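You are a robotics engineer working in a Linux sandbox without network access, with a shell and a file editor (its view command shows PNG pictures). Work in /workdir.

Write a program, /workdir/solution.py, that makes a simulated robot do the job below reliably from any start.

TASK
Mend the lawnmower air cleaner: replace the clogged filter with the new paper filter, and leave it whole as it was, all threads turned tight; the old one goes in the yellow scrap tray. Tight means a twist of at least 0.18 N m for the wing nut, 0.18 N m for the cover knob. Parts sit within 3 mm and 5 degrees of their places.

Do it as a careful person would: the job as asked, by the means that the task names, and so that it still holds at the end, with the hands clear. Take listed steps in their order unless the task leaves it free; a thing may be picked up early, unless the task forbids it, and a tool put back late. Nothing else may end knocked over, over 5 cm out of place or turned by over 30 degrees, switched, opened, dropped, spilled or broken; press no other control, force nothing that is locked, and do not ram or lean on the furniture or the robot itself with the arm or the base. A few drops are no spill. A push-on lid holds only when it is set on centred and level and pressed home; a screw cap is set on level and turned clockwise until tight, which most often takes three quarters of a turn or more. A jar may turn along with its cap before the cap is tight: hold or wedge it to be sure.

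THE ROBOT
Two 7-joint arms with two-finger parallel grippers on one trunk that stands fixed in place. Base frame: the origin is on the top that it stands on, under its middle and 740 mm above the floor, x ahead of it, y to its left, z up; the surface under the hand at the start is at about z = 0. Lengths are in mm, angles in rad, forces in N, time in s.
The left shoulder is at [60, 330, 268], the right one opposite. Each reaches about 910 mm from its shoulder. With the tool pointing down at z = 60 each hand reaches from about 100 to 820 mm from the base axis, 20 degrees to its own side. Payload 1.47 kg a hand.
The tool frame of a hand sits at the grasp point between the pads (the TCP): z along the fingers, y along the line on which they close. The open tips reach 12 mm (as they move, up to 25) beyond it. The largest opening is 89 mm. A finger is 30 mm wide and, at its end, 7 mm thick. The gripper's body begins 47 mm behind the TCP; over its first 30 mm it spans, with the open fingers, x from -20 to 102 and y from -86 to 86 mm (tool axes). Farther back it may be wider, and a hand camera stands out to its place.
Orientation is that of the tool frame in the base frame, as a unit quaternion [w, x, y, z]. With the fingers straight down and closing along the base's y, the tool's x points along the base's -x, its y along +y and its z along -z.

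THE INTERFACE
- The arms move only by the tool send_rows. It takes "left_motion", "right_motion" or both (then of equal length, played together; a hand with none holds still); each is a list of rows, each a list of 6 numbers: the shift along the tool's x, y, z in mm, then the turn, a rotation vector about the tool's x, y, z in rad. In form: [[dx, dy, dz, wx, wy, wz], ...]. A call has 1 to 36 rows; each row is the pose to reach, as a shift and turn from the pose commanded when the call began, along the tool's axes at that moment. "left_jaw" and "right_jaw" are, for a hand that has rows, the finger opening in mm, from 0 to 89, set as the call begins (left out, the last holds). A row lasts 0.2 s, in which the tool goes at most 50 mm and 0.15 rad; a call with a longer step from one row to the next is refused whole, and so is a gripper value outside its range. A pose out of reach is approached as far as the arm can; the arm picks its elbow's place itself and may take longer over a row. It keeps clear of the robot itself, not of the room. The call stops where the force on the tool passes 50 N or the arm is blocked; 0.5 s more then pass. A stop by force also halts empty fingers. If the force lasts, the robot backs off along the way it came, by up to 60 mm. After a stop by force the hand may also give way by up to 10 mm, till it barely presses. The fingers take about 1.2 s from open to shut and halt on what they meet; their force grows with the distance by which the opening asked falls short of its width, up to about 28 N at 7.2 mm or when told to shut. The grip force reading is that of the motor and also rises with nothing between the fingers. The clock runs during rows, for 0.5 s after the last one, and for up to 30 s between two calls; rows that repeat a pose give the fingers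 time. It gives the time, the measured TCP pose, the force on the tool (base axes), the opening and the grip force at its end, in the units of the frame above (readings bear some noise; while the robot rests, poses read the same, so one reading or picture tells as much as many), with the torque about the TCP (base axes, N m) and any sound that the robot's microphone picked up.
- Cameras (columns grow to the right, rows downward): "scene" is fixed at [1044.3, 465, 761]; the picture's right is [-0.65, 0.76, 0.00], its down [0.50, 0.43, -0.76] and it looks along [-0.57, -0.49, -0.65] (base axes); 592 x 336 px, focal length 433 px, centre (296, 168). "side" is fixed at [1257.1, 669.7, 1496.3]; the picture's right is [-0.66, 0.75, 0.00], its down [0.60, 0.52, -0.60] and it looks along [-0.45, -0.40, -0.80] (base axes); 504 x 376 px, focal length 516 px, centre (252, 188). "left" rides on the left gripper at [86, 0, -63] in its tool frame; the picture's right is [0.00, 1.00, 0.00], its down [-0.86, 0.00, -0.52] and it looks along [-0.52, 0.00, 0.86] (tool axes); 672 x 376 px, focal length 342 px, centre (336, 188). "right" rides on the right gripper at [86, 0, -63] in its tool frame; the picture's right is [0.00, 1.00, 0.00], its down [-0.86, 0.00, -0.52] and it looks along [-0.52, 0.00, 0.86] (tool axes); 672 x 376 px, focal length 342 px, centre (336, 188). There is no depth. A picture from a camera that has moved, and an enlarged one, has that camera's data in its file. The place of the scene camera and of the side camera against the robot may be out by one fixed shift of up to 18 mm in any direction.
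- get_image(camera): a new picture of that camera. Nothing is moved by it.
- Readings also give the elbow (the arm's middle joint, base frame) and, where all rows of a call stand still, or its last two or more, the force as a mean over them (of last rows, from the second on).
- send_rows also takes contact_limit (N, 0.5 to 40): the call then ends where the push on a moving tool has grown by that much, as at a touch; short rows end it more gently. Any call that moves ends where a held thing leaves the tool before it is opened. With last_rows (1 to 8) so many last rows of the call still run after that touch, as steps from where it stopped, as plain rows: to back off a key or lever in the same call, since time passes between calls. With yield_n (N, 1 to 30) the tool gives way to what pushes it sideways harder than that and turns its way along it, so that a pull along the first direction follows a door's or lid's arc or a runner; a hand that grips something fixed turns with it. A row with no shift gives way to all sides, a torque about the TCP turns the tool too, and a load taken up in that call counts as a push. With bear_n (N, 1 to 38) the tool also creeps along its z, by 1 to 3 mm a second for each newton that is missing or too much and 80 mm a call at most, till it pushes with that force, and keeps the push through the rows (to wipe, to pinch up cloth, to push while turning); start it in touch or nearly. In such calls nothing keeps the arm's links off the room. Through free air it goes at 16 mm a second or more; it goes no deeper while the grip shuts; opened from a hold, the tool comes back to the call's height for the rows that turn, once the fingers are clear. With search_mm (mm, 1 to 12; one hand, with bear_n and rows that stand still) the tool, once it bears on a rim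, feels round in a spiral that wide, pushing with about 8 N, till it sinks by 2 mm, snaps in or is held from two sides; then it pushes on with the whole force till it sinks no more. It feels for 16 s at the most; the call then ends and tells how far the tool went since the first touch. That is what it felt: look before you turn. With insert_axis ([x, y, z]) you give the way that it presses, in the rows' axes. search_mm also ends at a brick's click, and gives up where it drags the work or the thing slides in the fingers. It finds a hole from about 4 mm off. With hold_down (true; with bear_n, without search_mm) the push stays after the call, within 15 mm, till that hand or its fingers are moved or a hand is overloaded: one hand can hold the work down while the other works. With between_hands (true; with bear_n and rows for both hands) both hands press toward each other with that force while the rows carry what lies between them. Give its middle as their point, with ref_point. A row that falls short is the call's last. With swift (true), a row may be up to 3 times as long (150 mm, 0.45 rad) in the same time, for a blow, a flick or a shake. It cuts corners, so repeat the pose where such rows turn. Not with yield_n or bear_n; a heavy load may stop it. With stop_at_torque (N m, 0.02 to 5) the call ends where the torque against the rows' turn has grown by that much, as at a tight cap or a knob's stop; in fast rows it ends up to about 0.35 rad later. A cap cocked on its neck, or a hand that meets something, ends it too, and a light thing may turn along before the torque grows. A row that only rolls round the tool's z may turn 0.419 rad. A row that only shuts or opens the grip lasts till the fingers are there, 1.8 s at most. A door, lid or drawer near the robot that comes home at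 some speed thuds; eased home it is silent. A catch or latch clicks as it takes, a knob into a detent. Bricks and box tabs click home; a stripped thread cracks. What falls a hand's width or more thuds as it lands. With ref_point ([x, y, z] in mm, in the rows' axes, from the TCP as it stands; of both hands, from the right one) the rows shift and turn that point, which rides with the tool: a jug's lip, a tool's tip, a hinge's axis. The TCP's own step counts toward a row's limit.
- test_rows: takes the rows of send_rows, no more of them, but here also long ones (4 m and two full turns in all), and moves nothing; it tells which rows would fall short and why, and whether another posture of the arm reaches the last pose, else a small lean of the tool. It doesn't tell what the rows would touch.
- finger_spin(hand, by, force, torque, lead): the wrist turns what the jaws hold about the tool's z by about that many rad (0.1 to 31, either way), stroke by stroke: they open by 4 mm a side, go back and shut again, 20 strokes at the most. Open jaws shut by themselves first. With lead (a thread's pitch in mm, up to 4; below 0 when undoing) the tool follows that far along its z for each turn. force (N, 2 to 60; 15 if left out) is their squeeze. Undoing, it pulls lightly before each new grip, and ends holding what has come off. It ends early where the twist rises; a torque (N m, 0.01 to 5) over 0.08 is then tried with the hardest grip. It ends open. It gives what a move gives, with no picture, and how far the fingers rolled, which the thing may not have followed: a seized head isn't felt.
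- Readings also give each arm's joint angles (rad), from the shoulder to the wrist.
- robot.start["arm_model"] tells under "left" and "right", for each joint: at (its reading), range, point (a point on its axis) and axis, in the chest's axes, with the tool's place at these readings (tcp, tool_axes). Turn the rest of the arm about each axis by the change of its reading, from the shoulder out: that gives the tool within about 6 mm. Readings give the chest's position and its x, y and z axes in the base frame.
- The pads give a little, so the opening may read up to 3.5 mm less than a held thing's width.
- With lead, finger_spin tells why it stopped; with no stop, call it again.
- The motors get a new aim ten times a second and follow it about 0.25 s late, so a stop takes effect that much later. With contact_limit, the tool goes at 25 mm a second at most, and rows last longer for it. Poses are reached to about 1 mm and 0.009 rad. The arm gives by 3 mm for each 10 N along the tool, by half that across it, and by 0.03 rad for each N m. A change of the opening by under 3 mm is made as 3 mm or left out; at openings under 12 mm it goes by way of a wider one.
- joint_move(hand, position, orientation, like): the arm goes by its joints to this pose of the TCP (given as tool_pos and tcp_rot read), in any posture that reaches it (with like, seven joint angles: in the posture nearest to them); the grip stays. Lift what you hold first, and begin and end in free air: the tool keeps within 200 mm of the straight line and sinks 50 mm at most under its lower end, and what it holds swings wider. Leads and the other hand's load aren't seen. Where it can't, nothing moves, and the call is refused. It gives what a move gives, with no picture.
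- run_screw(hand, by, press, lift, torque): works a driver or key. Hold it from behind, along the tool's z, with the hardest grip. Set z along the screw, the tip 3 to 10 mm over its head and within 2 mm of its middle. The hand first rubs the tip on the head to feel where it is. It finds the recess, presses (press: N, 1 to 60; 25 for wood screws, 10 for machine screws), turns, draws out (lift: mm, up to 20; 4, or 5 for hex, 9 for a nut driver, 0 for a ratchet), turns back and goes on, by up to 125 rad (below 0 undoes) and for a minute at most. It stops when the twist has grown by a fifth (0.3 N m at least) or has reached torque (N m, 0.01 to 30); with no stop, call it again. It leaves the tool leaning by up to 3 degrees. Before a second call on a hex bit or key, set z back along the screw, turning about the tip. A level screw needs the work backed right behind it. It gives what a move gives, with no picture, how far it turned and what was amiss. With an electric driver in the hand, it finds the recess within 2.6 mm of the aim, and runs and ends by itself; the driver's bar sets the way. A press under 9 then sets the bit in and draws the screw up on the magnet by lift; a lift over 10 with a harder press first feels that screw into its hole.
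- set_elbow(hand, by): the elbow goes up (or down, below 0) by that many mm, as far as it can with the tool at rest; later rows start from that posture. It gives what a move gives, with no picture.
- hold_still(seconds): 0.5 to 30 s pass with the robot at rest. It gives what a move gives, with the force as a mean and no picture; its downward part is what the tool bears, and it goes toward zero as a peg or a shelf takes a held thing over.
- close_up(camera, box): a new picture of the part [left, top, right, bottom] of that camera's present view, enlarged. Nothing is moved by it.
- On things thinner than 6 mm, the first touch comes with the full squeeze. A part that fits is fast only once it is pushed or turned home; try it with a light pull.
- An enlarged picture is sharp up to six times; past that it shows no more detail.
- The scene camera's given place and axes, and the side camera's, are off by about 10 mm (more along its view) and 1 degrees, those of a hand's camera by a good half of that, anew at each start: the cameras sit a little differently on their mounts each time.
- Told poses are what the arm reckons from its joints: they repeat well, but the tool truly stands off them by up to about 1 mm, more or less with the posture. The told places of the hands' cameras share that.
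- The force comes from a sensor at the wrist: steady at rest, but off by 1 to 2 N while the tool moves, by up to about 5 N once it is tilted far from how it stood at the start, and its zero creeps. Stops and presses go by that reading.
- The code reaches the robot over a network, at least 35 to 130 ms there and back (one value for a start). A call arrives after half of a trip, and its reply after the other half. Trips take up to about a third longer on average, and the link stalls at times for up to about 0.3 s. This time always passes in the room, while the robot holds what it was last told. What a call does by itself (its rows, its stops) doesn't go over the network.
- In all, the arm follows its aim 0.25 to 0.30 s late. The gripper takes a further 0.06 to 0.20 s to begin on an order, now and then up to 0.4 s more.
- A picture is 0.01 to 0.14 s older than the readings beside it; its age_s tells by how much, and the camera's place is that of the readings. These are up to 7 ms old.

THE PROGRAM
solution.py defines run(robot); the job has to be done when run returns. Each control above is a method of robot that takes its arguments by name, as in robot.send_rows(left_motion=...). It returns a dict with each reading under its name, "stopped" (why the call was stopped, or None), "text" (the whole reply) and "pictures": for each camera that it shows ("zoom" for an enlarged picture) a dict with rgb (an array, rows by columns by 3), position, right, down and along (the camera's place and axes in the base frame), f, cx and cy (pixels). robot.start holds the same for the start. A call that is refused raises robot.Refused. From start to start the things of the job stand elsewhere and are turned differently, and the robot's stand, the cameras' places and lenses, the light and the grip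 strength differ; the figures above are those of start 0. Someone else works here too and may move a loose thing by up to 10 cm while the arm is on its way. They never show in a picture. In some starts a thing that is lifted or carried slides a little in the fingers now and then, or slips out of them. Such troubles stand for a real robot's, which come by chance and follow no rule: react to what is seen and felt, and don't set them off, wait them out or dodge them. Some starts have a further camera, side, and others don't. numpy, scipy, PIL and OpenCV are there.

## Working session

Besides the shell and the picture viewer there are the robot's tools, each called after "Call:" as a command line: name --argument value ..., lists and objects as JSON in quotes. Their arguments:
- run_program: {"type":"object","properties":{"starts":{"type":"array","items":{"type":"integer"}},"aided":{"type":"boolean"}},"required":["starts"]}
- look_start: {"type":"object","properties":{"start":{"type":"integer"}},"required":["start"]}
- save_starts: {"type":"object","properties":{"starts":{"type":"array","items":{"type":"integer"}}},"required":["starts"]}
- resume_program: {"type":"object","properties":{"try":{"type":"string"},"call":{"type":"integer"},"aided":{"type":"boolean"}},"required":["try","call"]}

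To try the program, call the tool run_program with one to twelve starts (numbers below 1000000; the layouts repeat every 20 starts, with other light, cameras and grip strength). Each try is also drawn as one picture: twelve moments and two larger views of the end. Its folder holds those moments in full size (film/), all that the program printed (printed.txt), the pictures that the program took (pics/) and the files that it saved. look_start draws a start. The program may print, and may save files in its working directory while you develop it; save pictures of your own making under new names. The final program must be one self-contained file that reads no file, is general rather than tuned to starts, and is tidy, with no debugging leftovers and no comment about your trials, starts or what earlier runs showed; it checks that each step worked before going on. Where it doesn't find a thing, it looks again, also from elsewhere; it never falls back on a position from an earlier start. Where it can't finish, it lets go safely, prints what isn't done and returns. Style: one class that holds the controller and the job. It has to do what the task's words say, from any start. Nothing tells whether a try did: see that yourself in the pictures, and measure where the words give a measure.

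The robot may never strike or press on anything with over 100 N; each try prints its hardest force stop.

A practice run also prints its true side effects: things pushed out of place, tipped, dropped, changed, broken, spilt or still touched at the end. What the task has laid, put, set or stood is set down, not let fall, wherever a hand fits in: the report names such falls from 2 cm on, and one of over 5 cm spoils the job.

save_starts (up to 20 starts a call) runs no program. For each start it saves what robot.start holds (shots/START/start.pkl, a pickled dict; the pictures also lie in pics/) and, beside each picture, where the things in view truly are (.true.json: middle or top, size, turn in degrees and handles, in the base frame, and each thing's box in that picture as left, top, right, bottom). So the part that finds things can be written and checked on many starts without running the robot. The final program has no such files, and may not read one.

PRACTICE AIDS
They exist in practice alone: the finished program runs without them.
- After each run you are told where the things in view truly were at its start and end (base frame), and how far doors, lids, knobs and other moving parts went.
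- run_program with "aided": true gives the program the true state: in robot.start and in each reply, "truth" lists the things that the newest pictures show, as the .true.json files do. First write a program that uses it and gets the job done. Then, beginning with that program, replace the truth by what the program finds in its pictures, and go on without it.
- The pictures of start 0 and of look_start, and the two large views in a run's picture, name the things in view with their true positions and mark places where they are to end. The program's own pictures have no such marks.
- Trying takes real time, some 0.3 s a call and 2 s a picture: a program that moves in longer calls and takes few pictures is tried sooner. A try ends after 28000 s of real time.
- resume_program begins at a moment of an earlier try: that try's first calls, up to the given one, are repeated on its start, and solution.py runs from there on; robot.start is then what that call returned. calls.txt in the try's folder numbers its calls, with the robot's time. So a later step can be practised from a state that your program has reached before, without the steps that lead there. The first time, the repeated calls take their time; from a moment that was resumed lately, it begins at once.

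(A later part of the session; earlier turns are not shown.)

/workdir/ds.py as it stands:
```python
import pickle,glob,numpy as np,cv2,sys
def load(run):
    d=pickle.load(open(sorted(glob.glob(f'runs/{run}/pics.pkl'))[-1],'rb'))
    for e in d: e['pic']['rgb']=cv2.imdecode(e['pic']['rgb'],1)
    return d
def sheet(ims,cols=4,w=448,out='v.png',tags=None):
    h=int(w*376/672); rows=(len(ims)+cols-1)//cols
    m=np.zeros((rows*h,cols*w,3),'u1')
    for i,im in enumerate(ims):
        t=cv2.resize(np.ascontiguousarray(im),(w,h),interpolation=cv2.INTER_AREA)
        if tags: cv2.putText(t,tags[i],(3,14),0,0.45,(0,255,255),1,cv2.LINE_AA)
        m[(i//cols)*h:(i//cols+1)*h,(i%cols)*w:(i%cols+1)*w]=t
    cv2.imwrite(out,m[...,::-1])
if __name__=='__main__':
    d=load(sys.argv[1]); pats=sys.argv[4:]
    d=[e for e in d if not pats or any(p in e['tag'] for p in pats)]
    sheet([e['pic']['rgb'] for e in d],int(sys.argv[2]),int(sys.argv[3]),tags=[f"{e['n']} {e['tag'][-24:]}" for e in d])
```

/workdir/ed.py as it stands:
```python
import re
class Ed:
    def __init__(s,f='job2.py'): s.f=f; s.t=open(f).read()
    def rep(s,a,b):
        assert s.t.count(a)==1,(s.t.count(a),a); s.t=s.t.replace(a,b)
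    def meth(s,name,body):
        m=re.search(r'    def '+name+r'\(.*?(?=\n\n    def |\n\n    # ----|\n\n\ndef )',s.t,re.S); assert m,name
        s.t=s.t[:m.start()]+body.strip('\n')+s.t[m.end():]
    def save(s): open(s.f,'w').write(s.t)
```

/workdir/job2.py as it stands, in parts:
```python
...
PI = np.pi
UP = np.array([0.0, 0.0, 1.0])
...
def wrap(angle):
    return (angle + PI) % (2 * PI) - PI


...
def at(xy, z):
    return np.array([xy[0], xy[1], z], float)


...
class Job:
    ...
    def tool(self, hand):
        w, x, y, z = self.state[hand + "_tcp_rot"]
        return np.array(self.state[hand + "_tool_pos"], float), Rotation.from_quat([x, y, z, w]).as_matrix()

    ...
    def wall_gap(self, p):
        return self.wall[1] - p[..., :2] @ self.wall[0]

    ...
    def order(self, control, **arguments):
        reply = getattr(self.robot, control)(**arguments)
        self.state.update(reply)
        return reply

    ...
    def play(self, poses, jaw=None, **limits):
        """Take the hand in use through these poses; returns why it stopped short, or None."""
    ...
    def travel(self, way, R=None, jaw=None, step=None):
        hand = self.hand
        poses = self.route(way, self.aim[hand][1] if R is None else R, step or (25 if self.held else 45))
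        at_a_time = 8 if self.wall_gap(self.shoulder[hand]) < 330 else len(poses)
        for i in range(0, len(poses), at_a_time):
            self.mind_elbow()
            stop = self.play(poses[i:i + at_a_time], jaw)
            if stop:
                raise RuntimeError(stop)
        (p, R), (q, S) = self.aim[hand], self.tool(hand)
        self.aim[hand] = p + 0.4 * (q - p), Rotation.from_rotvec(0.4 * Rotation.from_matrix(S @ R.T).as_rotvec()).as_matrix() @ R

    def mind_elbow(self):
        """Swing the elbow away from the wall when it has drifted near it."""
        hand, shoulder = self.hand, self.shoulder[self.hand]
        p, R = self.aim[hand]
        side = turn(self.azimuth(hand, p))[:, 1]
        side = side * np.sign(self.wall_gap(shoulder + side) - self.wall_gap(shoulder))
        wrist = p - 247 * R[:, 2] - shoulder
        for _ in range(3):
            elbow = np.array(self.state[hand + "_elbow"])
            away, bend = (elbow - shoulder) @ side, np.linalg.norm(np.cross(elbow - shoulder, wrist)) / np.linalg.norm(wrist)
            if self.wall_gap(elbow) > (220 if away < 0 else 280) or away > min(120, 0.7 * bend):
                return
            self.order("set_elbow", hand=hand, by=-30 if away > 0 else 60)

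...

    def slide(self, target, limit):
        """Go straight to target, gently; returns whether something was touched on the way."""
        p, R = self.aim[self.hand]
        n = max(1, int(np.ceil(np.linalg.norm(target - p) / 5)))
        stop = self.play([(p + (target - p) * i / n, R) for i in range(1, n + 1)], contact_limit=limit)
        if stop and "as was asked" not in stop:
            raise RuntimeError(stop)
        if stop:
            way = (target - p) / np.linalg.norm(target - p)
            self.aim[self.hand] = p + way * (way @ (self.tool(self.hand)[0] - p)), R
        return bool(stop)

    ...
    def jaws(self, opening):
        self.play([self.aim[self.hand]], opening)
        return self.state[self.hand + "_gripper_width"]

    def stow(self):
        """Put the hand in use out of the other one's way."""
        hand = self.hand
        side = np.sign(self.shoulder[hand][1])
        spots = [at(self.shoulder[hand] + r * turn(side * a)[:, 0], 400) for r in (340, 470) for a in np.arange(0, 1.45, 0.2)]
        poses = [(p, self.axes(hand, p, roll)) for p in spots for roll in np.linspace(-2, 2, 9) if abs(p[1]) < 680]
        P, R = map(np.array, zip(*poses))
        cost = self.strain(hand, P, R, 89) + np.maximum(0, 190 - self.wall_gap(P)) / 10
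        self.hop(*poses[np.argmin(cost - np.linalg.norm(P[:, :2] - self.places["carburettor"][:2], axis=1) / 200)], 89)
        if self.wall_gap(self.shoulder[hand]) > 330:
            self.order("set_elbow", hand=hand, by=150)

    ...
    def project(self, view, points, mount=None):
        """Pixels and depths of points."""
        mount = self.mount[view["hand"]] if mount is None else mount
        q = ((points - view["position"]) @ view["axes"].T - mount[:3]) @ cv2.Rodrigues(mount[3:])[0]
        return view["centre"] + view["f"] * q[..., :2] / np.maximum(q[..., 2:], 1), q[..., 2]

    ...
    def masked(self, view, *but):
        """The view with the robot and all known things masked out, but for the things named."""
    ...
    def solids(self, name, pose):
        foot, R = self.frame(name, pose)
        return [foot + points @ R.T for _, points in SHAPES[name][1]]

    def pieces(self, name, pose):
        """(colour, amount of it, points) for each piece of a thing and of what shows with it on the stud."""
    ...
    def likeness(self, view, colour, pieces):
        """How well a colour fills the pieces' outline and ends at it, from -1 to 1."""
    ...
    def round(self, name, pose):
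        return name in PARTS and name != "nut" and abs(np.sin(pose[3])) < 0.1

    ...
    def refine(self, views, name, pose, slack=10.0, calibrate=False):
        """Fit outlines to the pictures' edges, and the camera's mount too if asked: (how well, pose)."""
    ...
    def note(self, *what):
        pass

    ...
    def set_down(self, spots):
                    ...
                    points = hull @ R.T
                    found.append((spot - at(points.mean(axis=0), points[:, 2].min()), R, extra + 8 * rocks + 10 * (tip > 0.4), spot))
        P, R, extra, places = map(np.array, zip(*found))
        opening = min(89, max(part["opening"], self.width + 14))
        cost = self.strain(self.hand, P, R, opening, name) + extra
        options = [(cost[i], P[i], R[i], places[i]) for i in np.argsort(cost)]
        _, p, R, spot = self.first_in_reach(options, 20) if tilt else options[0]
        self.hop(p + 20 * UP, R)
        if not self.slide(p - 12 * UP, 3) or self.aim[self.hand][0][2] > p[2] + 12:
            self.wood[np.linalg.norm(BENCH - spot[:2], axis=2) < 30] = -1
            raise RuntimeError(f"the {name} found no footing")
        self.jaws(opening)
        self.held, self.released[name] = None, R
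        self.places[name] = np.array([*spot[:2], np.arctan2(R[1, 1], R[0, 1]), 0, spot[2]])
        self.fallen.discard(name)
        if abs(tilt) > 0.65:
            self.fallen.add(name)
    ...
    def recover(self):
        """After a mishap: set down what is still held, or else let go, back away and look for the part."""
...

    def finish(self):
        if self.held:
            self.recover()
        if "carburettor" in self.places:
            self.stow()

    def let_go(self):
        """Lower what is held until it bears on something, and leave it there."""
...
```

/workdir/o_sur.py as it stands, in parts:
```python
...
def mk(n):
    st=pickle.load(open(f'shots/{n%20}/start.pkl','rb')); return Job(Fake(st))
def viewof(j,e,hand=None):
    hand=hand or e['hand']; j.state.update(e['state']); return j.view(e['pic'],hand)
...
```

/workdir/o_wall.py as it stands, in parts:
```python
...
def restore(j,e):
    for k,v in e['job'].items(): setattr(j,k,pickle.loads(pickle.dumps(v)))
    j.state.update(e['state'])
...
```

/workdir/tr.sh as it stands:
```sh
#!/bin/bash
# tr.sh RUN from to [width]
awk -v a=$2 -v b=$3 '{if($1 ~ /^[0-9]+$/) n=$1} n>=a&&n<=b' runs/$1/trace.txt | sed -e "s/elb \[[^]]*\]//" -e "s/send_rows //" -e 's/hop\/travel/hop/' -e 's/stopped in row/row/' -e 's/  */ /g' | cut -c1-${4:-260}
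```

```bash
cd /workdir && ./tr.sh 025_start105 186 204 330; echo; grep -n "screw" runs/023_start105/trace.txt | grep -v unscrew | head -8 | cut -c1-300
```

```text
186 393.2 r fetch/pick/lift/slide [510.1 50.7 35.9] lean 0.0 q7 -1.913 F [0.3, 0.0, 0.2] Tz 0.0 w 16.1 nut in-hand [-1. -0. 19.] tilt 0 yaw -64.0 
187 396.3 r view_carburettor/look_at_stud/hop [509.2 51.6 207.6] lean 0.0 q7 -1.803 F [0.0, -0.1, -0.1] Tz 0.0 w 16.1 nut in-hand [-0. -0. 20.] tilt 0 yaw -64.0 
188 398.7 r view_carburettor/look_at_stud/hop [575.6 -83.9 218.2] lean 0.0 q7 -2.52 F [0.2, 0.4, 0.3] Tz 0.0 w 16.1 nut in-hand [-0. 0. 19.] tilt 0 yaw -36.0 
189 399.8 r view_carburettor/look_at_stud/hop [ 591.8 -114.4 218. ] lean 0.01 q7 -2.684 F [0.3, 0.3, 0.0] Tz 0.01 w 16.1 nut in-hand [-0. 0. 19.] tilt 0 yaw -29.0 
190 get_image put_on_stud/view_carburettor/look_at_stud/look taken
 NOTE carburettor 0.65 0.32 d[0.6 0.2] h20/-160.0 tip0.0 z0 | 0.65 0.31 d[0.6 0.2] h20/-160.0 tip0.0 z0
191 402.7 r fit/put_on_stud/travel [605.2 -63.6 203.7] lean 0.0 q7 -2.599 F [0.1, 0.3, 0.1] Tz 0.01 w 16.1 nut in-hand [-0. -0. 20.] tilt 0 yaw -29.0 
192 405.4 r fit/put_on_stud/slide [605.4 -64.2 163.8] lean 0.0 q7 -2.625 F [0.2, -0.4, 0.5] Tz 0.0 w 16.1 nut in-hand [ 0. 0. 20.] tilt 0 yaw -22.0 row 10 (right hand): the force on the tool changed by as much as was asked; the commanded pose now lies on the row's line, as far along as 
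 NOTE rests [-0.01009622 -0.00709847 -0.09932468]
193 408.7 r fit/screw [605.4 -64.7 163.1] lean 0.0 q7 0.998 F [-4.9, -2.5, 3.9] Tz 0.03 w 15.2 nut in-hand [-1. 0. 19.] tilt 0 yaw 135.0 
194 409.7 r fit/screw [605.4 -64.6 163.1] lean 0.0 q7 0.998 F [-1.1, -2.3, -10.4] Tz -0.02 w 15.2 nut in-hand [-1. 0. 19.] tilt 0 yaw 135.0 
 NOTE rise (np.float64(0.0), [-1.1, -2.3, -10.4])
195 411.8 r fit/screw/jaws [605.4 -64.6 163.2] lean 0.0 q7 0.997 F [0.3, -0.1, 0.4] Tz 0.0 w 45.9 nut in-hand [-1. 0. 19.] tilt 0 yaw 135.0 
196 414.9 r fit/screw [605.8 -64. 168.2] lean 0.0 q7 -2.018 F [0.3, 0.2, 0.5] Tz 0.0 w 45.9 nut in-hand [ 0. -1. 24.] tilt 0 yaw 135.0 
197 416.8 r fit/screw/jaws [605. -64. 169.] lean 0.0 q7 -2.016 F [-2.9, -0.7, 2.0] Tz 0.01 w 4.3 nut in-hand [-0. 0. 25.] tilt 0 yaw 116.0 
TROUBLE the grip missed the nut
198 418.0 r recover/recover/jaws [606.2 -64. 168. ] lean 0.0 q7 -2.016 F [0.3, 0.1, 0.1] Tz 0.01 w 20.1 None 
199 421.1 r recover/recover [605.9 -64.1 228.9] lean 0.0 q7 -1.977 F [0.2, 0.1, 0.0] Tz 0.0 w 20.1 None 
200 423.4 r view_carburettor/look_at_stud/hop [600.3 -66.7 233.4] lean 0.0 q7 -1.178 F [0.7, -0.1, 0.3] Tz 0.0 w 20.1 None 
201 425.2 r view_carburettor/look_at_stud/hop [595.1 -69.1 233.6] lean 0.0 q7 -0.503 F [0.5, 0.1, 0.0] Tz 0.0 w 20.1 None 
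202 get_image unscrew/view_carburettor/look_at_stud/look taken
 NOTE carburettor 0.60 0.29 d[1.1 0.7] h20/-160.0 tip0.0 z0 | 0.56 0.27 d[1. 0.7] h16/-160.0 tip0.0 z0
 NOTE nut on stud 0.00 0.18 d[1.1 0.7] h31/116.0 tip0.0 z130
203 428.1 r remove/fetch/unscrew/travel [602. -65.9 218.1] lean 0.0 q7 0.473 F [0.1, 0.3, -0.1] Tz 0.0 w 45.9 None 
204 429.5 r remove/fetch/unscrew/travel [606.4 -63.7 210.4] lean 0.0 q7 0.929 F [0.5, 0.2, 0.2] Tz 0.0 w 45.9 None 

311:272 502.4 send_rows r fit/screw [604.6 -63.4 162.8] lean 0.01 q7 0.997 elb [182. -81. 377.] F [-3.7, -1.1, 3.1] Tz 0.03 w 16.1 nut  in-hand [ 1. -0. 19.] tilt 0 yaw -60.0  
312:273 503.6 send_rows r fit/screw/slide [604.6 -63.4 162.8] lean 0.01 q7 0.993 elb [182. -82. 378.] F [-1.7, 1.2, -1.2] Tz -0.03 w 16.1 nut  in-hand [ 1. -0. 19.] tilt 0 yaw -60.0 stopped in row 1 (right hand): the force on the tool changed by as much as was asked; the commanded pose now lies on t
313:274 507.5 send_rows r fit/screw [605.2 -63.7 163.2] lean 0.0 q7 -2.035 elb [ 184. -118.  436.] F [0.6, 0.3, 0.3] Tz 0.0 w 45.9 nut  in-hand [-0. -0. 19.] tilt 0 yaw -60.0  
314:275 509.1 send_rows r fit/screw/jaws [605.  -64.1 163. ] lean 0.0 q7 -2.035 elb [ 184. -118.  436.] F [-1.0, -0.5, 0.2] Tz 0.0 w 16.1 nut  in-hand [ 0.  0. 19.] tilt 0 yaw -60.0  
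315:276 512.0 send_rows r fit/screw [604.9 -63.7 162.1] lean 0.0 q7 0.991 elb [181. -82. 379.] F [-3.7, -1.8, 0.5] Tz 0.01 w 16.1 nut  in-hand [ 0. -0. 19.] tilt 0 yaw 122.0  
316:277 516.1 send_rows r fit/screw [606.1 -63.7 163.4] lean 0.0 q7 -2.032 elb [ 184. -119.  437.] F [0.9, 0.5, 0.6] Tz 0.0 w 45.9 nut  in-hand [ 0. -1. 20.] tilt 0 yaw 122.0  
317:278 517.5 send_rows r fit/screw/jaws [605.4 -64.3 162.4] lean 0.0 q7 -2.03 elb [ 184. -119.  437.] F [-2.0, -0.7, 0.9] Tz -0.01 w 16.1 nut  in-hand [ 0. -0. 19.] tilt 0 yaw 122.0  
318:279 520.4 send_rows r fit/screw [605.5 -64.7 161.6] lean 0.0 q7 0.993 elb [181. -82. 380.] F [-1.6, -2.9, 0.1] Tz 0.02 w 15.2 nut  in-hand [-1.  0. 19.] tilt 0 yaw -45.0  
```

```bash
cd /workdir && grep -n "wall" runs/025_start119/trace.txt | head -3 | cut -c1-200; tail -12 runs/025_start119/trace.txt | cut -c1-420; cat runs/025_start119/printed.txt | tail -8; echo; grep -h "passed\|50 N\|force on the tool pass" runs/025_start1*/trace.txt | cut -c1-330 | head -5
```

```text
7:   NOTE wall (array([ 0.70392321, -0.71027609]), np.float64(623.2833389765094))
23:   NOTE wall (array([ 0.70977298, -0.70443049]), np.float64(627.8318952391626))
313 679.2 send_rows r fit/screw [259.6  59.9 167.1] lean 0.0 q7 -1.401 elb [ 128. -314.  557.] F [0.3, 0.8, 0.4] Tz 0.0 w 46.1 nut  in-hand [ 0.  1. 23.] tilt 0 yaw 172.0  
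314 680.8 send_rows r fit/screw/jaws [260.1  60.3 168.4] lean 0.0 q7 -1.398 elb [ 128. -314.  557.] F [-0.3, -0.5, 3.9] Tz 0.0 w 4.4 nut  in-hand [ 0.  1. 24.] tilt 0 yaw 152.0  
TROUBLE the grip missed the nut
STEP finish ()
315 682.0 send_rows r finish/recover/recover/jaws [260.   59.1 167.4] lean 0.0 q7 -1.396 elb [ 128. -315.  557.] F [0.5, 0.4, 0.4] Tz 0.0 w 20.1 None   
316 685.0 send_rows r finish/recover/recover [260.2  59.9 228.1] lean 0.0 q7 -1.314 elb [ 148. -344.  552.] F [0.4, 0.7, 0.2] Tz -0.01 w 20.1 None   
317 689.1 send_rows r finish/stow/hop/travel [ 398.6 -327.5  403.9] lean 0.0 q7 -1.199 elb [ 111. -555.  456.] F [0.3, 0.4, -0.2] Tz 0.0 w 88.7 None  stopped in row 16 (right hand): the arm was blocked; the commanded pose is now the measured one ['the right forearm leant on something, up to 17 N', 'stops so far: 1']
TROUBLE stopped in row 16 (right hand): the arm was blocked; the commanded pose is now the measured one
318 689.9 send_rows r recover/recover/jaws [ 398.7 -327.5  403.9] lean 0.0 q7 -1.199 elb [ 111. -555.  456.] F [0.3, 0.3, -0.1] Tz 0.0 w 88.7 None   ['the right forearm leant on something, up to 4 N', 'stops so far: 1']
319 691.1 set_elbow r stow/hop/travel/mind_elbow [ 398.9 -327.5  403.8] lean 0.0 q7 -1.466 elb [  42. -500.  512.] F [0.4, 0.5, 0.2] Tz -0.02 w 88.7 None   ['stops so far: 1']
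320 692.1 send_rows r finish/stow/hop/travel [ 400.9 -330.   400. ] lean 0.0 q7 -1.463 elb [  41. -502.  510.] F [0.2, 0.4, 0.4] Tz -0.01 w 88.7 None   ['stops so far: 1']
321 693.9 set_elbow r finish/stow [ 401.  -329.7  399.7] lean 0.0 q7 -1.953 elb [ -14. -346.  556.] F [0.7, 0.4, 0.3] Tz 0.0 w 88.7 None   ['right hand out of reach, approached as far as the arm can: row 1', 'stops so far: 1']
  at call 242 fit/screw Trouble: the grip missed the nut.
   SLID nut [ 0. -0. 14.] [-1.  0. 18.] w 45.6 call 259 576.0 fit/remove/set_down/jaws
  at call 278 fit/screw Trouble: the grip missed the nut.
   SLID nut [-0. -0. 15.] [-0. -0. 18.] w 46.1 call 295 647.8 fit/remove/set_down/jaws
  at call 314 fit/screw Trouble: the grip missed the nut.
Not done: fit the nut, fit the cover, fit the knob.
  at call 317 finish/stow/hop/travel Trouble: stopped in row 16 (right hand): the arm was blocked; the commanded pose is now the measured one.
main right calls 321 sim 693.9 cpu 22

214 496.5 send_rows r fit/remove/set_down/slide [170.4 -79.4  25. ] lean 0.0 q7 -2.375 elb [  43. -317.  565.] F [-0.1, -0.2, 1.4] Tz 0.01 w 16.0 nut  in-hand [ 0.  1. 14.] tilt 0 yaw 15.0 stopped in row 7 (right hand): the force on the tool passed its limit at 52 N (the readings are from after the stop); the commanded pose is n
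TROUBLE stopped in row 7 (right hand): the force on the tool passed its limit at 52 N (the readings are from after the stop); the commanded pose is now the measured one
188 438.5 send_rows r fit/remove/set_down/slide [ 229.3 -109.6   25.1] lean 0.01 q7 -2.021 elb [  25. -293.  561.] F [-0.3, 0.2, 0.6] Tz 0.0 w 14.8 nut  in-hand [-1. -0. 13.] tilt 0 yaw -49.0 stopped in row 7 (right hand): the force on the tool passed its limit at 50 N (the readings are from after the stop); the commanded pose i
TROUBLE stopped in row 7 (right hand): the force on the tool passed its limit at 50 N (the readings are from after the stop); the commanded pose is now the measured one
189 439.3 send_rows r recover/recover/jaws [ 229.5 -109.5   25.2] lean 0.01 q7 -2.021 elb [  25. -293.  561.] F [-0.1, 0.1, 0.3] Tz -0.01 w 14.8 nut  in-hand [-1. -0. 13.] tilt 0 yaw -49.0  ['stops so far: 1, the hardest at 50 N']
```

```bash
cd /workdir && cp job2.py job2_b.py && cat > p2.py <<'EOF'
from ed import Ed
e=Ed()
e.rep('''        p, R = self.aim[hand]
        self.play([(p + 7 * UP, R)] * 2)
        rise = self.tool(hand)[0][2] - p[2]
        self.note("rise", (rise, self.state[hand + "_wrist_force"]))
        if rise > 2.8:
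            raise RuntimeError(f"the {self.stack.pop()} did not catch its thread")
        self.jaws(part["opening"])
        self.aim[hand] = at(p, self.tool(hand)[0][2]), R
''','''        if not self.slide(self.aim[hand][0] + 9 * UP, 5, 2):
            raise RuntimeError(f"the {self.stack.pop()} did not catch its thread")
''')
e.rep('''    def slide(self, target, limit):''','''    def slide(self, target, limit, step=5):''')
e.rep('''np.linalg.norm(target - p) / 5)))''','''np.linalg.norm(target - p) / step)))''')
e.rep('''self.slide(p - 12 * UP, 3) or''','''self.slide(p - 12 * UP, 3, 1.5) or''')
e.rep('''at_a_time = 8 if self.wall_gap(self.shoulder[hand]) < 330 else len(poses)''','''at_a_time = 8 if self.wall_gap(self.shoulder[hand]) < 450 else len(poses)''')
e.rep('''for a in np.arange(0, 1.45, 0.2)]''','''for a in np.arange(-0.4, 1.45, 0.2)]''')
e.rep('''        if self.wall_gap(self.shoulder[hand]) > 330:
            self.order("set_elbow"''','''        if self.wall_gap(self.shoulder[hand]) > 450:
            self.order("set_elbow"''')
e.meth('finish','''
    def finish(self):
        if self.held:
            self.recover()
        p = self.aim[self.hand][0]
        self.travel([at(p, max(p[2], 290))], jaw=89)
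''')
e.save()
EOF
python p2.py && cat job2.py dbg2.py > solution.py && python - <<'EOF'
import pickle
d=pickle.load(open('runs/025_start114/pics.pkl','rb'))
e=d[-1]
for k in ('nut','knob','cover'): print(e['truth'][k])
EOF
```

```text
{'name': 'wing nut', 'centre': [313.0, -215.0, 6.0], 'size': [34.0, 16.0, 14.0], 'yaw': 89.0, 'tilt': 131, 'foot_top_z': [-5.0, 17.0]}
{'name': 'cover knob', 'centre': [310.0, -130.0, 10.0], 'size': [34.0, 34.0, 19.0], 'yaw': 1.0, 'tilt': 0, 'foot_top_z': [0.0, 19.0]}
{'name': 'air filter cover', 'centre': [341.0, -30.0, 41.0], 'size': [77.0, 77.0, 82.0], 'yaw': -34.0, 'tilt': 0, 'foot_top_z': [0.0, 82.0]}
```

Call:
run_program --starts '[105,119]' --aided true

```text
start 105: the program ran to its end; ended at 668 s after 307 calls; force stops 0; side effects: none; picture: runs/026_start105/film.png
truly, at the start (base frame, mm): mower carburettor middle [605.0, -64.0, 84.0], turned -160.0 degrees; paper filter middle [408.0, 71.0, 26.0], turned 61.0 degrees; air filter cover middle [605.0, -64.0, 113.0], turned -160.0 degrees; cover knob middle [605.0, -64.0, 163.0], turned -160.0 degrees; yellow scrap tray top [820.0, -108.0, 4.0], turned 180.0 degrees
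truly, at the end (base frame, mm): mower carburettor middle [605.0, -64.0, 84.0], turned -160.0 degrees; paper filter middle [606.0, -64.0, 104.0], turned 42.0 degrees; air filter cover middle [605.0, -64.0, 113.0], turned -160.0 degrees; cover knob middle [605.0, -64.0, 164.0], turned 37.0 degrees; clogged filter middle [820.0, -108.0, 30.0], turned -141.0 degrees; yellow scrap tray top [820.0, -108.0, 4.0], turned 180.0 degrees; leaflet middle [704.0, -318.0, 133.0], turned 170.0 degrees; yellow scrap tray middle [820.0, -108.0, 18.0], turned 180.0 degrees; pliers middle [800.0, 202.0, 8.0], turned 178.0 degrees
The new filter is fitted, both threads are tight and the old filter is in the tray.
main right calls 307 sim 667.5 cpu 16

start 119: the program ran to its end; ended at 642 s after 310 calls; force stops 0; side effects: none; picture: runs/026_start119/film.png
truly, at the start (base frame, mm): mower carburettor middle [260.0, 61.0, 84.0], turned -88.0 degrees; paper filter middle [203.0, -181.0, 26.0], turned -144.0 degrees; air filter cover middle [260.0, 61.0, 113.0], turned -88.0 degrees; cover knob middle [260.0, 61.0, 163.0], turned -88.0 degrees; yellow scrap tray top [515.0, 150.0, 4.0], turned -135.0 degrees; leaflet middle [574.0, -105.0, 133.0], turned -130.0 degrees
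truly, at the end (base frame, mm): mower carburettor middle [260.0, 61.0, 84.0], turned -88.0 degrees; paper filter middle [260.0, 61.0, 104.0], turned -141.0 degrees; air filter cover middle [260.0, 60.0, 113.0], turned -87.0 degrees; cover knob middle [260.0, 61.0, 164.0], turned 110.0 degrees; clogged filter middle [514.0, 150.0, 30.0], turned -31.0 degrees; yellow scrap tray top [515.0, 150.0, 4.0], turned -135.0 degrees; yellow scrap tray middle [515.0, 150.0, 18.0], turned -135.0 degrees; leaflet middle [574.0, -105.0, 133.0], turned -130.0 degrees; pliers middle [282.0, 355.0, 8.0], turned -137.0 degrees
   MOVED cover [ 310. -140.   41.] -> [ 251. -115.   41.] 0 call 158 fetch/pick/hop/travel
  at call 162 fit/fetch/pick Trouble: the fingers touched something on the way to the new filter.
The new filter is fitted, both threads are tight and the old filter is in the tray.
main right calls 310 sim 641.5 cpu 16
```

```bash
cd /workdir && ls runs | tail -3 && ./tr.sh 026_start119 152 172 280; grep -h "NOTE tight" runs/026_*/trace.txt
```

```text
025_start119
026_start105
026_start119
152 334.3 r scrap/set_down/hop [514.7 149.7 82. ] lean 0.0 q7 -1.059 F [0.0, 0.0, 0.3] Tz -0.01 w 55.9 old filter in-hand [ 0. 0. 31.] tilt 0 yaw -31.0 
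153 338.1 r scrap/set_down/slide [514. 150. 61.3] lean 0.0 q7 -1.054 F [-0.1, 0.1, 1.0] Tz -0.01 w 55.9 old filter in-hand [ 0. -0. 31.] tilt 0 yaw -31.0 row 16 (right hand): the force on the tool changed by as much as was asked; the commanded pose now lies on the row's line, as 
154 339.3 r scrap/set_down/jaws [514. 150. 61.3] lean 0.0 q7 -1.054 F [0.2, 0.2, 0.5] Tz -0.01 w 74.0 old filter in-hand [ 0. -0. 31.] tilt 0 yaw -31.0 
155 340.9 r scrap/set_down/travel [513.9 149.2 136.1] lean 0.0 q7 -1.082 F [-0.1, 0.0, 0.1] Tz -0.02 w 74.0 None 
156 get_image scrap/set_down/locate/look taken
 NOTE old filter 0.45 0.41 d[-0.1 -0.5] h30/-31.0 tip0.0 z4 | 0.45 0.41 d[-0.2 -0.5] h30/-31.0 tip0.0 z4
STEP fit ('new filter',)
157 test_rows fetch/pick/first_in_reach/reaches every row is in reach
158 343.6 r fetch/pick/hop [302.7 -77.8 136.5] lean 0.0 q7 -2.065 F [-0.2, 0.1, 0.3] Tz -0.01 w 78.0 None 
 MOVED cover [ 310. -140. 41.] [ 251. -115. 41.]
159 345.2 r fetch/pick/hop [ 203.6 -183.7 98.5] lean 0.0 q7 -2.41 F [-0.4, 0.1, 0.4] Tz 0.0 w 78.0 None 
160 get_image fetch/pick/locate/look taken
 NOTE new filter 0.65 0.39 d[ 0. -0.3] h0/-144.0 tip0.0 z0 | 0.65 0.39 d[ 0. -0.3] h0/-144.0 tip0.0 z0
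161 346.2 r fit/fetch/pick/travel [ 203.1 -181. 98.1] lean 0.0 q7 -2.403 F [-0.3, 0.0, 0.6] Tz 0.0 w 78.0 None 
162 348.3 r fit/fetch/pick/slide [ 203.9 -180. 77.4] lean 0.01 q7 -2.409 F [-0.7, -0.2, 2.9] Tz 0.0 w 78.0 None row 7 (right hand): the force on the tool changed by as much as was asked; the commanded pose now lies on the row's line, as far along as t 
TROUBLE the fingers touched something on the way to the new filter
163 349.5 r recover/recover/jaws [ 203.9 -181.3 76.9] lean 0.0 q7 -2.403 F [0.0, 0.1, 0.6] Tz -0.01 w 88.7 None 
164 352.5 r recover/recover [ 203.4 -181.2 136.6] lean 0.0 q7 -2.388 F [0.2, -0.1, 0.2] Tz -0.01 w 88.7 None 
165 353.7 r recover/recover/jaws [ 203.4 -181.2 136.5] lean 0.0 q7 -2.388 F [0.1, -0.1, 0.4] Tz -0.01 w 70.0 None 
166 get_image recover/recover/locate/look taken
 NOTE new filter 0.65 0.41 d[-0.1 -0.4] h0/-144.0 tip0.0 z0 | 0.65 0.41 d[-0.1 -0.4] h0/-144.0 tip0.0 z0
167 test_rows fetch/pick/first_in_reach/reaches every row is in reach
168 356.5 r fetch/pick/hop [ 202.7 -181.6 97.8] lean 0.0 q7 -0.677 F [-0.3, 0.3, 0.8] Tz -0.01 w 78.0 None 
169 get_image fetch/pick/locate/look taken
 NOTE new filter 0.61 0.35 d[-0. -0.6] h0/-144.0 tip0.0 z0 | 0.61 0.35 d[-0. -0.6] h0/-144.0 tip0.0 z0
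170 357.5 r fit/fetch/pick/travel [ 202.7 -181.9 97.5] lean 0.0 q7 -0.681 F [0.0, 0.3, 0.4] Tz -0.01 w 78.0 None 
171 360.2 r fit/fetch/pick/slide [ 203.4 -181.2 52.5] lean 0.0 q7 -0.515 F [-0.2, 0.0, 0.7] Tz 0.0 w 78.0 None 
172 362.1 r fetch/pick/shut/jaws [ 203.5 -181. 52.7] lean 0.0 q7 -0.517 F [-0.2, 0.2, 0.9] Tz 0.0 w 55.6 None 
   NOTE tight 0.45
   NOTE tight 0.42
   NOTE tight 0.41
   NOTE tight 0.42
```

```bash
cd /workdir && python - <<'EOF'
from ds import *
d=load('025_start108'); ims=[];tags=[]
for e in d:
    if e['n'] in (117,120,129,132): 
        print(e['n'],e['tag'],e['truth']['nut'],e['state']['right_tool_pos'],e['state']['left_tool_pos'])
        ims.append(e['pic']['rgb']); tags.append(str(e['n']))
d=load('025_start114')
for e in d:
    if e['n']>=275:
        print(e['n'],e['tag'],e['truth']['nut'], 'nut' in e['now'])
        if 'nut' in e['now']: ims.append(e['pic']['rgb']); tags.append(str(e['n']))
sheet(ims[:6],2,672,tags=tags)
EOF
```

```text
117 recover/recover/locate/look {'name': 'wing nut', 'centre': [217.0, 64.0, 7.0], 'size': [34.0, 16.0, 14.0], 'yaw': 95.0, 'tilt': 178, 'foot_top_z': [0.0, 14.0]} [188.4, 65.7, 221.5] [117.4, 665.0, 400.2]
120 fetch/pick/locate/look {'name': 'wing nut', 'centre': [217.0, 64.0, 7.0], 'size': [34.0, 16.0, 14.0], 'yaw': 95.0, 'tilt': 178, 'foot_top_z': [0.0, 14.0]} [218.9, 62.8, 101.5] [117.3, 665.0, 400.2]
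129 fetch/set_down/locate/look {'name': 'wing nut', 'centre': [179.0, 73.0, 7.0], 'size': [34.0, 16.0, 14.0], 'yaw': 84.0, 'tilt': 180, 'foot_top_z': [0.0, 14.0]} [180.0, 70.1, 100.7] [117.4, 665.0, 400.2]
132 fetch/pick/locate/look {'name': 'wing nut', 'centre': [179.0, 73.0, 7.0], 'size': [34.0, 16.0, 14.0], 'yaw': 84.0, 'tilt': 180, 'foot_top_z': [0.0, 14.0]} [179.3, 69.8, 71.4] [117.4, 665.0, 400.2]
280 recover/recover/locate/look {'name': 'wing nut', 'centre': [313.0, -215.0, 6.0], 'size': [34.0, 16.0, 14.0], 'yaw': 89.0, 'tilt': 131, 'foot_top_z': [-5.0, 17.0]} True
```

View /workdir/v.png

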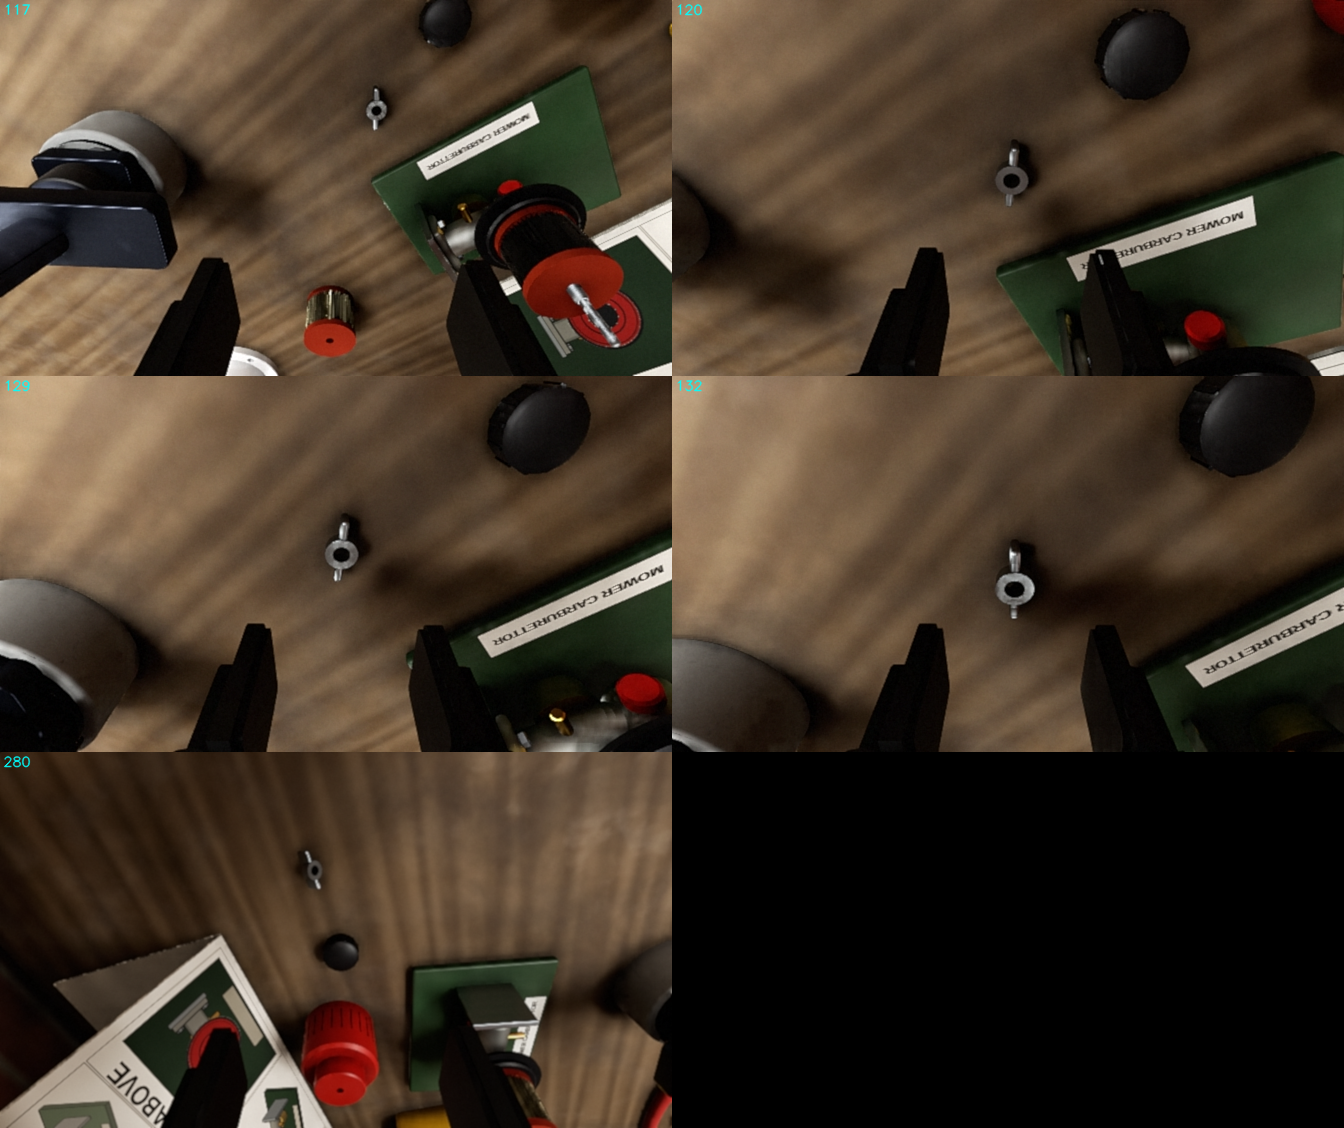

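```bash
cd /workdir && ls shots | head -3; python - <<'EOF'
import pickle,glob
s=pickle.load(open(glob.glob('shots/*/start.pkl')[0],'rb'))
for k,v in s['arm_model']['right'].items(): print(k,v)
EOF
cat o_wall.py | head -30; cat o_sur.py | head -24
```

```text
0
1
10
at [1.05994, -0.36181, -0.37071, 1.80362, -0.12933, 1.67691, -2.44364]
range [[-3.05433, 3.05433], [-2.02458, 2.05949], [-3.05433, 3.05433], [-0.05236, 3.15905], [-3.05433, 3.05433], [-1.65806, 3.10669], [-3.05433, 3.05433]]
point [[60.0, -330.0, 0.0], [60.0, -330.0, 0.0], [9.3, -420.5, 274.1], [48.3, -389.9, 291.4], [309.5, -183.9, 403.8], [309.5, -183.9, 403.8], [367.7, -135.1, 306.8]]
axis [[0.0, 0.0, 1.0], [-0.8724, 0.4889, 0.0], [-0.173, -0.3088, 0.9353], [-0.6474, 0.7513, 0.1283], [0.7621, 0.6388, 0.1052], [-0.6424, 0.7664, 0.0001], [-0.0006, -0.0004, -1.0]]
slides [False, False, False, False, False, False, False]
tcp [367.6, -135.2, 157.0]
tool_axes [[-1.0, 0.0004, 0.0006], [0.0004, 1.0, -0.0004], [-0.0006, -0.0004, -1.0]]
import sys,glob
from o_sur import *
def restore(j,e):
    for k,v in e['job'].items(): setattr(j,k,pickle.loads(pickle.dumps(v)))
    j.state.update(e['state'])
def survey_views(j,d):
    views=[viewof(j,e,e['tag'][6:]) for e in d if e['tag'] in('start left','start right')]
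    sv=[e for e in d if e['tag']=='survey']
    return views+[viewof(j,e,HANDS[i%2]) for i,e in enumerate(sv)]
def wall(j,views):
    pose=j.places['leaflet']; views=[j.masked(v) for v in views]
    t,dd=np.meshgrid(np.arange(-800,800,10.),np.arange(110,210,2.))
    best=[]
    for a in pose[2]+np.arange(-0.26,0.26,0.01):
        R=turn(a); grid=at(pose,0)+t[...,None]*R[:,0]+dd[...,None]*R[:,1]; tot=0
        for v in views:
            px,depth=j.project(v,grid); px[depth<20]=-9; px=px.astype(np.float32)
            seen=cv2.erode(cv2.remap(cv2.erode(v['seen'],np.ones((19,19))),px,None,cv2.INTER_NEAREST),np.ones((9,3)))[2:-2]
            lg=np.log(cv2.remap(v['rgb'],px,None,cv2.INTER_LINEAR)+4)
            tot=tot+(np.clip((lg[:-4]-lg[4:])[...,1]-0.15,0,.5)*seen).sum(axis=1)
        best.append((tot.max(),a,dd[2+tot.argmax(),0]))
    return max(best),np.median([b[0] for b in best])
if __name__=='__main__':
  ims=[]
  for r in sorted(glob.glob('runs/02[23]_*')):
    run=r[5:]; d=ds.load(run); j=mk(int(run.split('start')[1])); views=survey_views(j,d)
    restore(j,[e for e in d if 'unscrew' in e['tag']][0]); t0=time.time()
    (s,a,dist),med=wall(j,views); pose=j.places['leaflet']
    print(run,round(s),round(med),'leaflet',round(np.degrees(pose[2])),'wall',round(np.degrees(a),1),dist,'offset',round(pose[:2]@turn(a)[:2,1]+dist),round(time.time()-t0,1))
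    g=np.stack(np.meshgrid(np.arange(-150,1100,4.),np.arange(-900,900,4.),indexing='ij'),-1); acc=np.zeros(g.shape[:2]+(3,),np.float32); n=np.zeros(g.shape[:2],np.float32)
import sys,time,pickle,numpy as np,cv2,ds
import job2 as J
from job2 import *
NAMES={'knob':'cover knob','cover':'air filter cover','nut':'wing nut','old filter':'clogged filter','new filter':'paper filter','carburettor':'mower carburettor','tray':'yellow scrap tray','leaflet':'leaflet'}
class Fake:
    Refused=KeyError
    def __init__(s,start): s.start=start
def mk(n):
    st=pickle.load(open(f'shots/{n%20}/start.pkl','rb')); return Job(Fake(st))
def viewof(j,e,hand=None):
    hand=hand or e['hand']; j.state.update(e['state']); return j.view(e['pic'],hand)
if __name__=='__main__':
  ims=[]
  for run in sys.argv[1:]:
    d=ds.load(run); j=mk(int(run.split('start')[1])); t0=time.time()
    views=[]
    for e in d:
        if e['tag'] in('start left','start right'): views.append(viewof(j,e,e['tag'][6:]))
        elif e['tag']=='picture' and e['n']<5: views.append(viewof(j,e))
    tr=d[8]['truth']
    def note(name,res):
        t=tr.get({'carburettor':'carb'}.get(name,name))
        if t and res: print('  ',name,round(res[0][0],2),np.round(res[0][2][:2]-np.array(t.get('centre',t.get('top')))[:2]),round(np.degrees(res[0][2][2])),t['yaw'])
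    j.note=note
```

```bash
cd /workdir && cat > o_nutstud.py <<'EOF'
from o_wall import *
T=[];F=[]
for r in sorted(glob.glob('runs/02[356]_*')):
    run=r[5:]; d=ds.load(run); j=mk(int(run.split('start')[1])); k=0;kf=0
    for e in d:
        if 'view_carburettor' not in e['tag'] or not e['job'] or 'nut' not in e['truth']: continue
        st=e['job']['stack']
        if 'cover' in st or not st or e['held']: continue
        t=e['truth']['nut']; c=np.array(t['centre']); on='nut' in st
        if (on and k>1) or (not on and kf>1): continue
        k+=on; kf+=not on
        restore(j,e); v=j.masked(viewof(j,e),'nut','carburettor'); stud=j.places['carburettor']
        res=[j.refine([v],'nut',np.array([*stud[:2],h,0,130.+z]),1) for h in np.arange(12)*PI/12 for z in (0,4,8)]
        q,p=max(res,key=lambda r:r[0])
        # red hidden by the nut
        pcs=[('red',1,pts) for _,_,pts in j.pieces('nut',p)[:7] if pts[:,2].min()>129]
        lk=j.likeness(v,'red',pcs)
        if on: T.append((round(q,2),round(lk,2),int(p[4]+7-c[2]),int(np.degrees(wrap(2*(p[2]+PI/2-np.radians(t['yaw'])))/2)),int(c[2])))
        else: F.append((round(q,2),round(lk,2)))
print('true',[tuple(map(float,x)) for x in sorted(T)]); print('false',[tuple(map(float,x)) for x in sorted(F)])
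EOF
time python o_nutstud.py
```

```text
true [(0.24, -0.33, 0.0, -1.0, 137.0), (0.25, -0.38, 1.0, 5.0, 144.0), (0.26, -0.41, 0.0, -1.0, 137.0), (0.26, -0.41, 0.0, 0.0, 137.0), (0.26, -0.4, 1.0, 0.0, 144.0), (0.26, -0.38, 1.0, 1.0, 144.0), (0.26, -0.28, 1.0, 0.0, 144.0), (0.27, -0.4, 0.0, 0.0, 137.0), (0.28, -0.41, 0.0, 0.0, 137.0), (0.28, -0.4, 1.0, 0.0, 144.0), (0.28, -0.4, 1.0, 0.0, 144.0), (0.28, -0.39, 0.0, 0.0, 137.0), (0.28, -0.39, 0.0, 0.0, 137.0), (0.28, -0.38, 1.0, 1.0, 144.0), (0.29, -0.3, 0.0, 8.0, 137.0), (0.3, -0.42, 4.0, -1.0, 137.0), (0.3, -0.41, 0.0, 0.0, 137.0), (0.3, -0.41, 0.0, 0.0, 137.0), (0.3, -0.37, 1.0, 2.0, 144.0), (0.3, -0.36, 1.0, 3.0, 144.0), (0.31, -0.5, 4.0, -1.0, 137.0), (0.31, -0.48, 0.0, -3.0, 137.0), (0.31, -0.46, 0.0, 0.0, 137.0), (0.31, -0.43, 0.0, 0.0, 137.0), (0.31, -0.4, 0.0, 1.0, 137.0), (0.31, -0.4, 0.0, 1.0, 137.0), (0.31, -0.4, 1.0, 2.0, 144.0), (0.32, -0.48, 0.0, 0.0, 137.0), (0.32, -0.47, 4.0, -22.0, 137.0), (0.32, -0.43, 0.0, -1.0, 137.0), (0.32, -0.43, 0.0, 0.0, 137.0), (0.32, -0.41, -3.0, 0.0, 144.0), (0.32, -0.41, 0.0, 0.0, 137.0), (0.32, -0.36, 0.0, 0.0, 137.0), (0.33, -0.48, 0.0, 0.0, 137.0), (0.33, -0.4, 0.0, -9.0, 137.0), (0.34, -0.53, 0.0, 1.0, 137.0), (0.34, -0.5, 0.0, 0.0, 137.0), (0.34, -0.43, 0.0, 0.0, 137.0), (0.34, -0.4, 0.0, 0.0, 137.0), (0.35, -0.5, 0.0, 0.0, 137.0), (0.35, -0.48, 0.0, 0.0, 137.0), (0.35, -0.41, 0.0, 0.0, 137.0), (0.38, -0.46, 0.0, 0.0, 137.0)]
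false [(0.09, -0.11), (0.1, -0.17), (0.11, -0.21), (0.12, -0.15), (0.12, -0.14), (0.12, -0.11), (0.13, -0.18), (0.13, -0.12), (0.14, -0.21), (0.14, -0.12), (0.15, -0.18), (0.15, -0.17), (0.15, -0.17), (0.15, -0.17), (0.15, -0.16), (0.15, -0.16), (0.15, -0.15), (0.15, -0.13), (0.16, -0.19), (0.16, -0.18), (0.16, -0.18), (0.16, -0.17), (0.16, -0.17), (0.16, -0.17), (0.16, -0.15), (0.16, -0.14), (0.16, -0.14), (0.16, -0.14), (0.16, -0.14), (0.16, -0.13), (0.16, -0.13), (0.17, -0.19), (0.17, -0.18), (0.17, -0.18), (0.17, -0.18), (0.17, -0.18), (0.17, -0.18), (0.17, -0.17), (0.17, -0.16), (0.17, -0.13), (0.17, -0.12), (0.17, -0.12), (0.17, -0.12), (0.18, -0.16), (0.18, -0.14), (0.19, -0.19), (0.19, -0.14)]
real	0m43.884s
user	0m39.111s
sys	0m0.642s
```

```bash
cd /workdir && python - <<'EOF'
import re
s=open('o_nutstud.py').read()
s=s.replace("""        q,p=max(res,key=lambda r:r[0])
""","""        def red(p): return j.likeness(v,'red',[('red',1,pts) for pts in j.solids('nut',p)])
        q,p=max(res,key=lambda r:r[0]-red(r[1]))
""").replace("lk=j.likeness(v,'red',pcs)","lk=red(p)").replace("(round(q,2),round(lk,2)","(round(q-lk,2),round(q,2)")
s=s.replace("print('true',[tuple(map(float,x)) for x in sorted(T)]); print('false',[tuple(map(float,x)) for x in sorted(F)])","T=np.array(sorted(T));F=np.array(sorted(F));print(T[:,0],T[:,2],T[:,3],F[:,0],sep='\\n')")
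open('o_nutstud.py','w').write(s)
EOF
python o_nutstud.py
```

```text
[0.54 0.57 0.63 0.64 0.66 0.67 0.67 0.67 0.67 0.67 0.68 0.68 0.68 0.68
 0.68 0.69 0.69 0.69 0.71 0.71 0.71 0.72 0.72 0.73 0.73 0.74 0.74 0.74
 0.75 0.75 0.75 0.77 0.77 0.78 0.78 0.79 0.8  0.8  0.81 0.82 0.84 0.84
 0.84 0.87]
[ 1.  0.  1.  1.  1.  0.  0.  1.  0.  1.  4.  0.  0.  1.  0.  1.  0. -3.
  0.  0.  0.  4. -3.  4.  0.  1.  0.  0.  0.  0.  0.  0.  0.  0.  4.  0.
  4.  0.  0.  0.  0.  0.  0.  0.]
[  0.  -1.   5.   1.   1.  -1.   0.   0.   0.   2.  52.   0.   0.   0.
   0.   0.  39.   2.   0.   1.   1. -26.   1. -26.   0.  -3.   0.   0.
  -1.   0.   0.   0.   0. -25. -22.  -3.  -1.   0.   0.   0.   0.   0.
   0.   1.]
[0.21 0.27 0.27 0.28 0.28 0.29 0.29 0.3  0.31 0.31 0.31 0.32 0.32 0.32
 0.32 0.32 0.32 0.32 0.32 0.33 0.33 0.33 0.33 0.33 0.33 0.33 0.33 0.34
 0.34 0.35 0.35 0.35 0.35 0.35 0.35 0.35 0.35 0.35 0.35 0.35 0.35 0.36
 0.36 0.36 0.36 0.38 0.38]
```

```bash
cd /workdir && sed -i 's/for z in (0,4,8)/for z in (0,7)/; s/key=lambda r:r\[0\]-red(r\[1\])/key=lambda r:r[0]-0.003*r[1][4]/' o_nutstud.py && python o_nutstud.py
```

```text
[0.49 0.55 0.57 0.57 0.59 0.6  0.62 0.66 0.67 0.67 0.67 0.67 0.67 0.68
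 0.68 0.68 0.68 0.69 0.7  0.7  0.71 0.71 0.71 0.71 0.72 0.73 0.73 0.74
 0.74 0.74 0.75 0.75 0.75 0.77 0.77 0.77 0.79 0.8  0.81 0.82 0.84 0.84
 0.84 0.87]
[0. 0. 0. 0. 0. 0. 0. 0. 0. 0. 0. 0. 0. 0. 0. 0. 0. 0. 0. 0. 0. 0. 0. 0.
 0. 0. 0. 0. 0. 0. 0. 0. 0. 0. 0. 0. 0. 0. 0. 0. 0. 0. 0. 0.]
[ 9.  0. -1. 85.  8.  6.  8.  0. -1.  0.  0.  0.  2.  0.  0.  0.  0.  0.
 -8.  3.  0.  0.  1.  1.  0.  0. -9.  0.  2.  0. -1.  0.  0. -1.  0.  0.
 -3.  0.  0.  0.  0.  0.  0.  1.]
[0.13 0.25 0.25 0.26 0.26 0.27 0.28 0.28 0.29 0.29 0.29 0.29 0.3  0.3
 0.3  0.3  0.3  0.31 0.31 0.31 0.31 0.32 0.32 0.32 0.32 0.32 0.33 0.33
 0.33 0.33 0.33 0.33 0.33 0.33 0.34 0.34 0.35 0.35 0.35 0.35 0.35 0.35
 0.35 0.36 0.36 0.36 0.38]
```

```bash
cd /workdir && cat > o_nutstud2.py <<'EOF'
from o_wall import *
ims=[];tags=[]
for r in sorted(glob.glob('runs/02[356]_*')):
    run=r[5:]; d=ds.load(run); j=mk(int(run.split('start')[1])); k=0
    for e in d:
        if 'view_carburettor' not in e['tag'] or not e['job'] or 'nut' not in e['truth']: continue
        st=e['job']['stack']
        if not st or st[-1]!='nut' or e['held'] or k>1: continue
        t=e['truth']['nut']; c=np.array(t['centre']); k+=1
        restore(j,e); v=j.masked(viewof(j,e),'nut','carburettor'); stud=j.places['carburettor']
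        res=[j.refine([v],'nut',np.array([*stud[:2],h,0,130.+z]),1) for h in np.arange(12)*PI/12 for z in (0,7)]
        q,p=max(res,key=lambda r:r[0]-0.003*r[1][4])
        err=np.degrees(wrap(2*(p[2]+PI/2-np.radians(t['yaw'])))/2)
        if abs(err)>5 or len(ims)<2:
            im=cv2.resize(e['pic']['rgb'],None,fx=3,fy=3,interpolation=cv2.INTER_CUBIC)
            for pts in j.solids('nut',p)[3:]:
                px=(j.project(v,pts)[0]+.5)*3; cv2.polylines(im,[cv2.convexHull(px.astype(np.int32))],True,(0,255,0),1)
            u,w=((j.project(v,at(stud,140)[None])[0][0])*3).astype(int)
            ims.append(im[max(0,w-188):w+188,u-336:u+336]); tags.append(f'{run} {e["n"]} err{err:.0f} z{c[2]} q{q:.2f}')
ds.sheet(ims[:9],3,448,tags=tags)
EOF
python o_nutstud2.py
```

```text
(no output)
```

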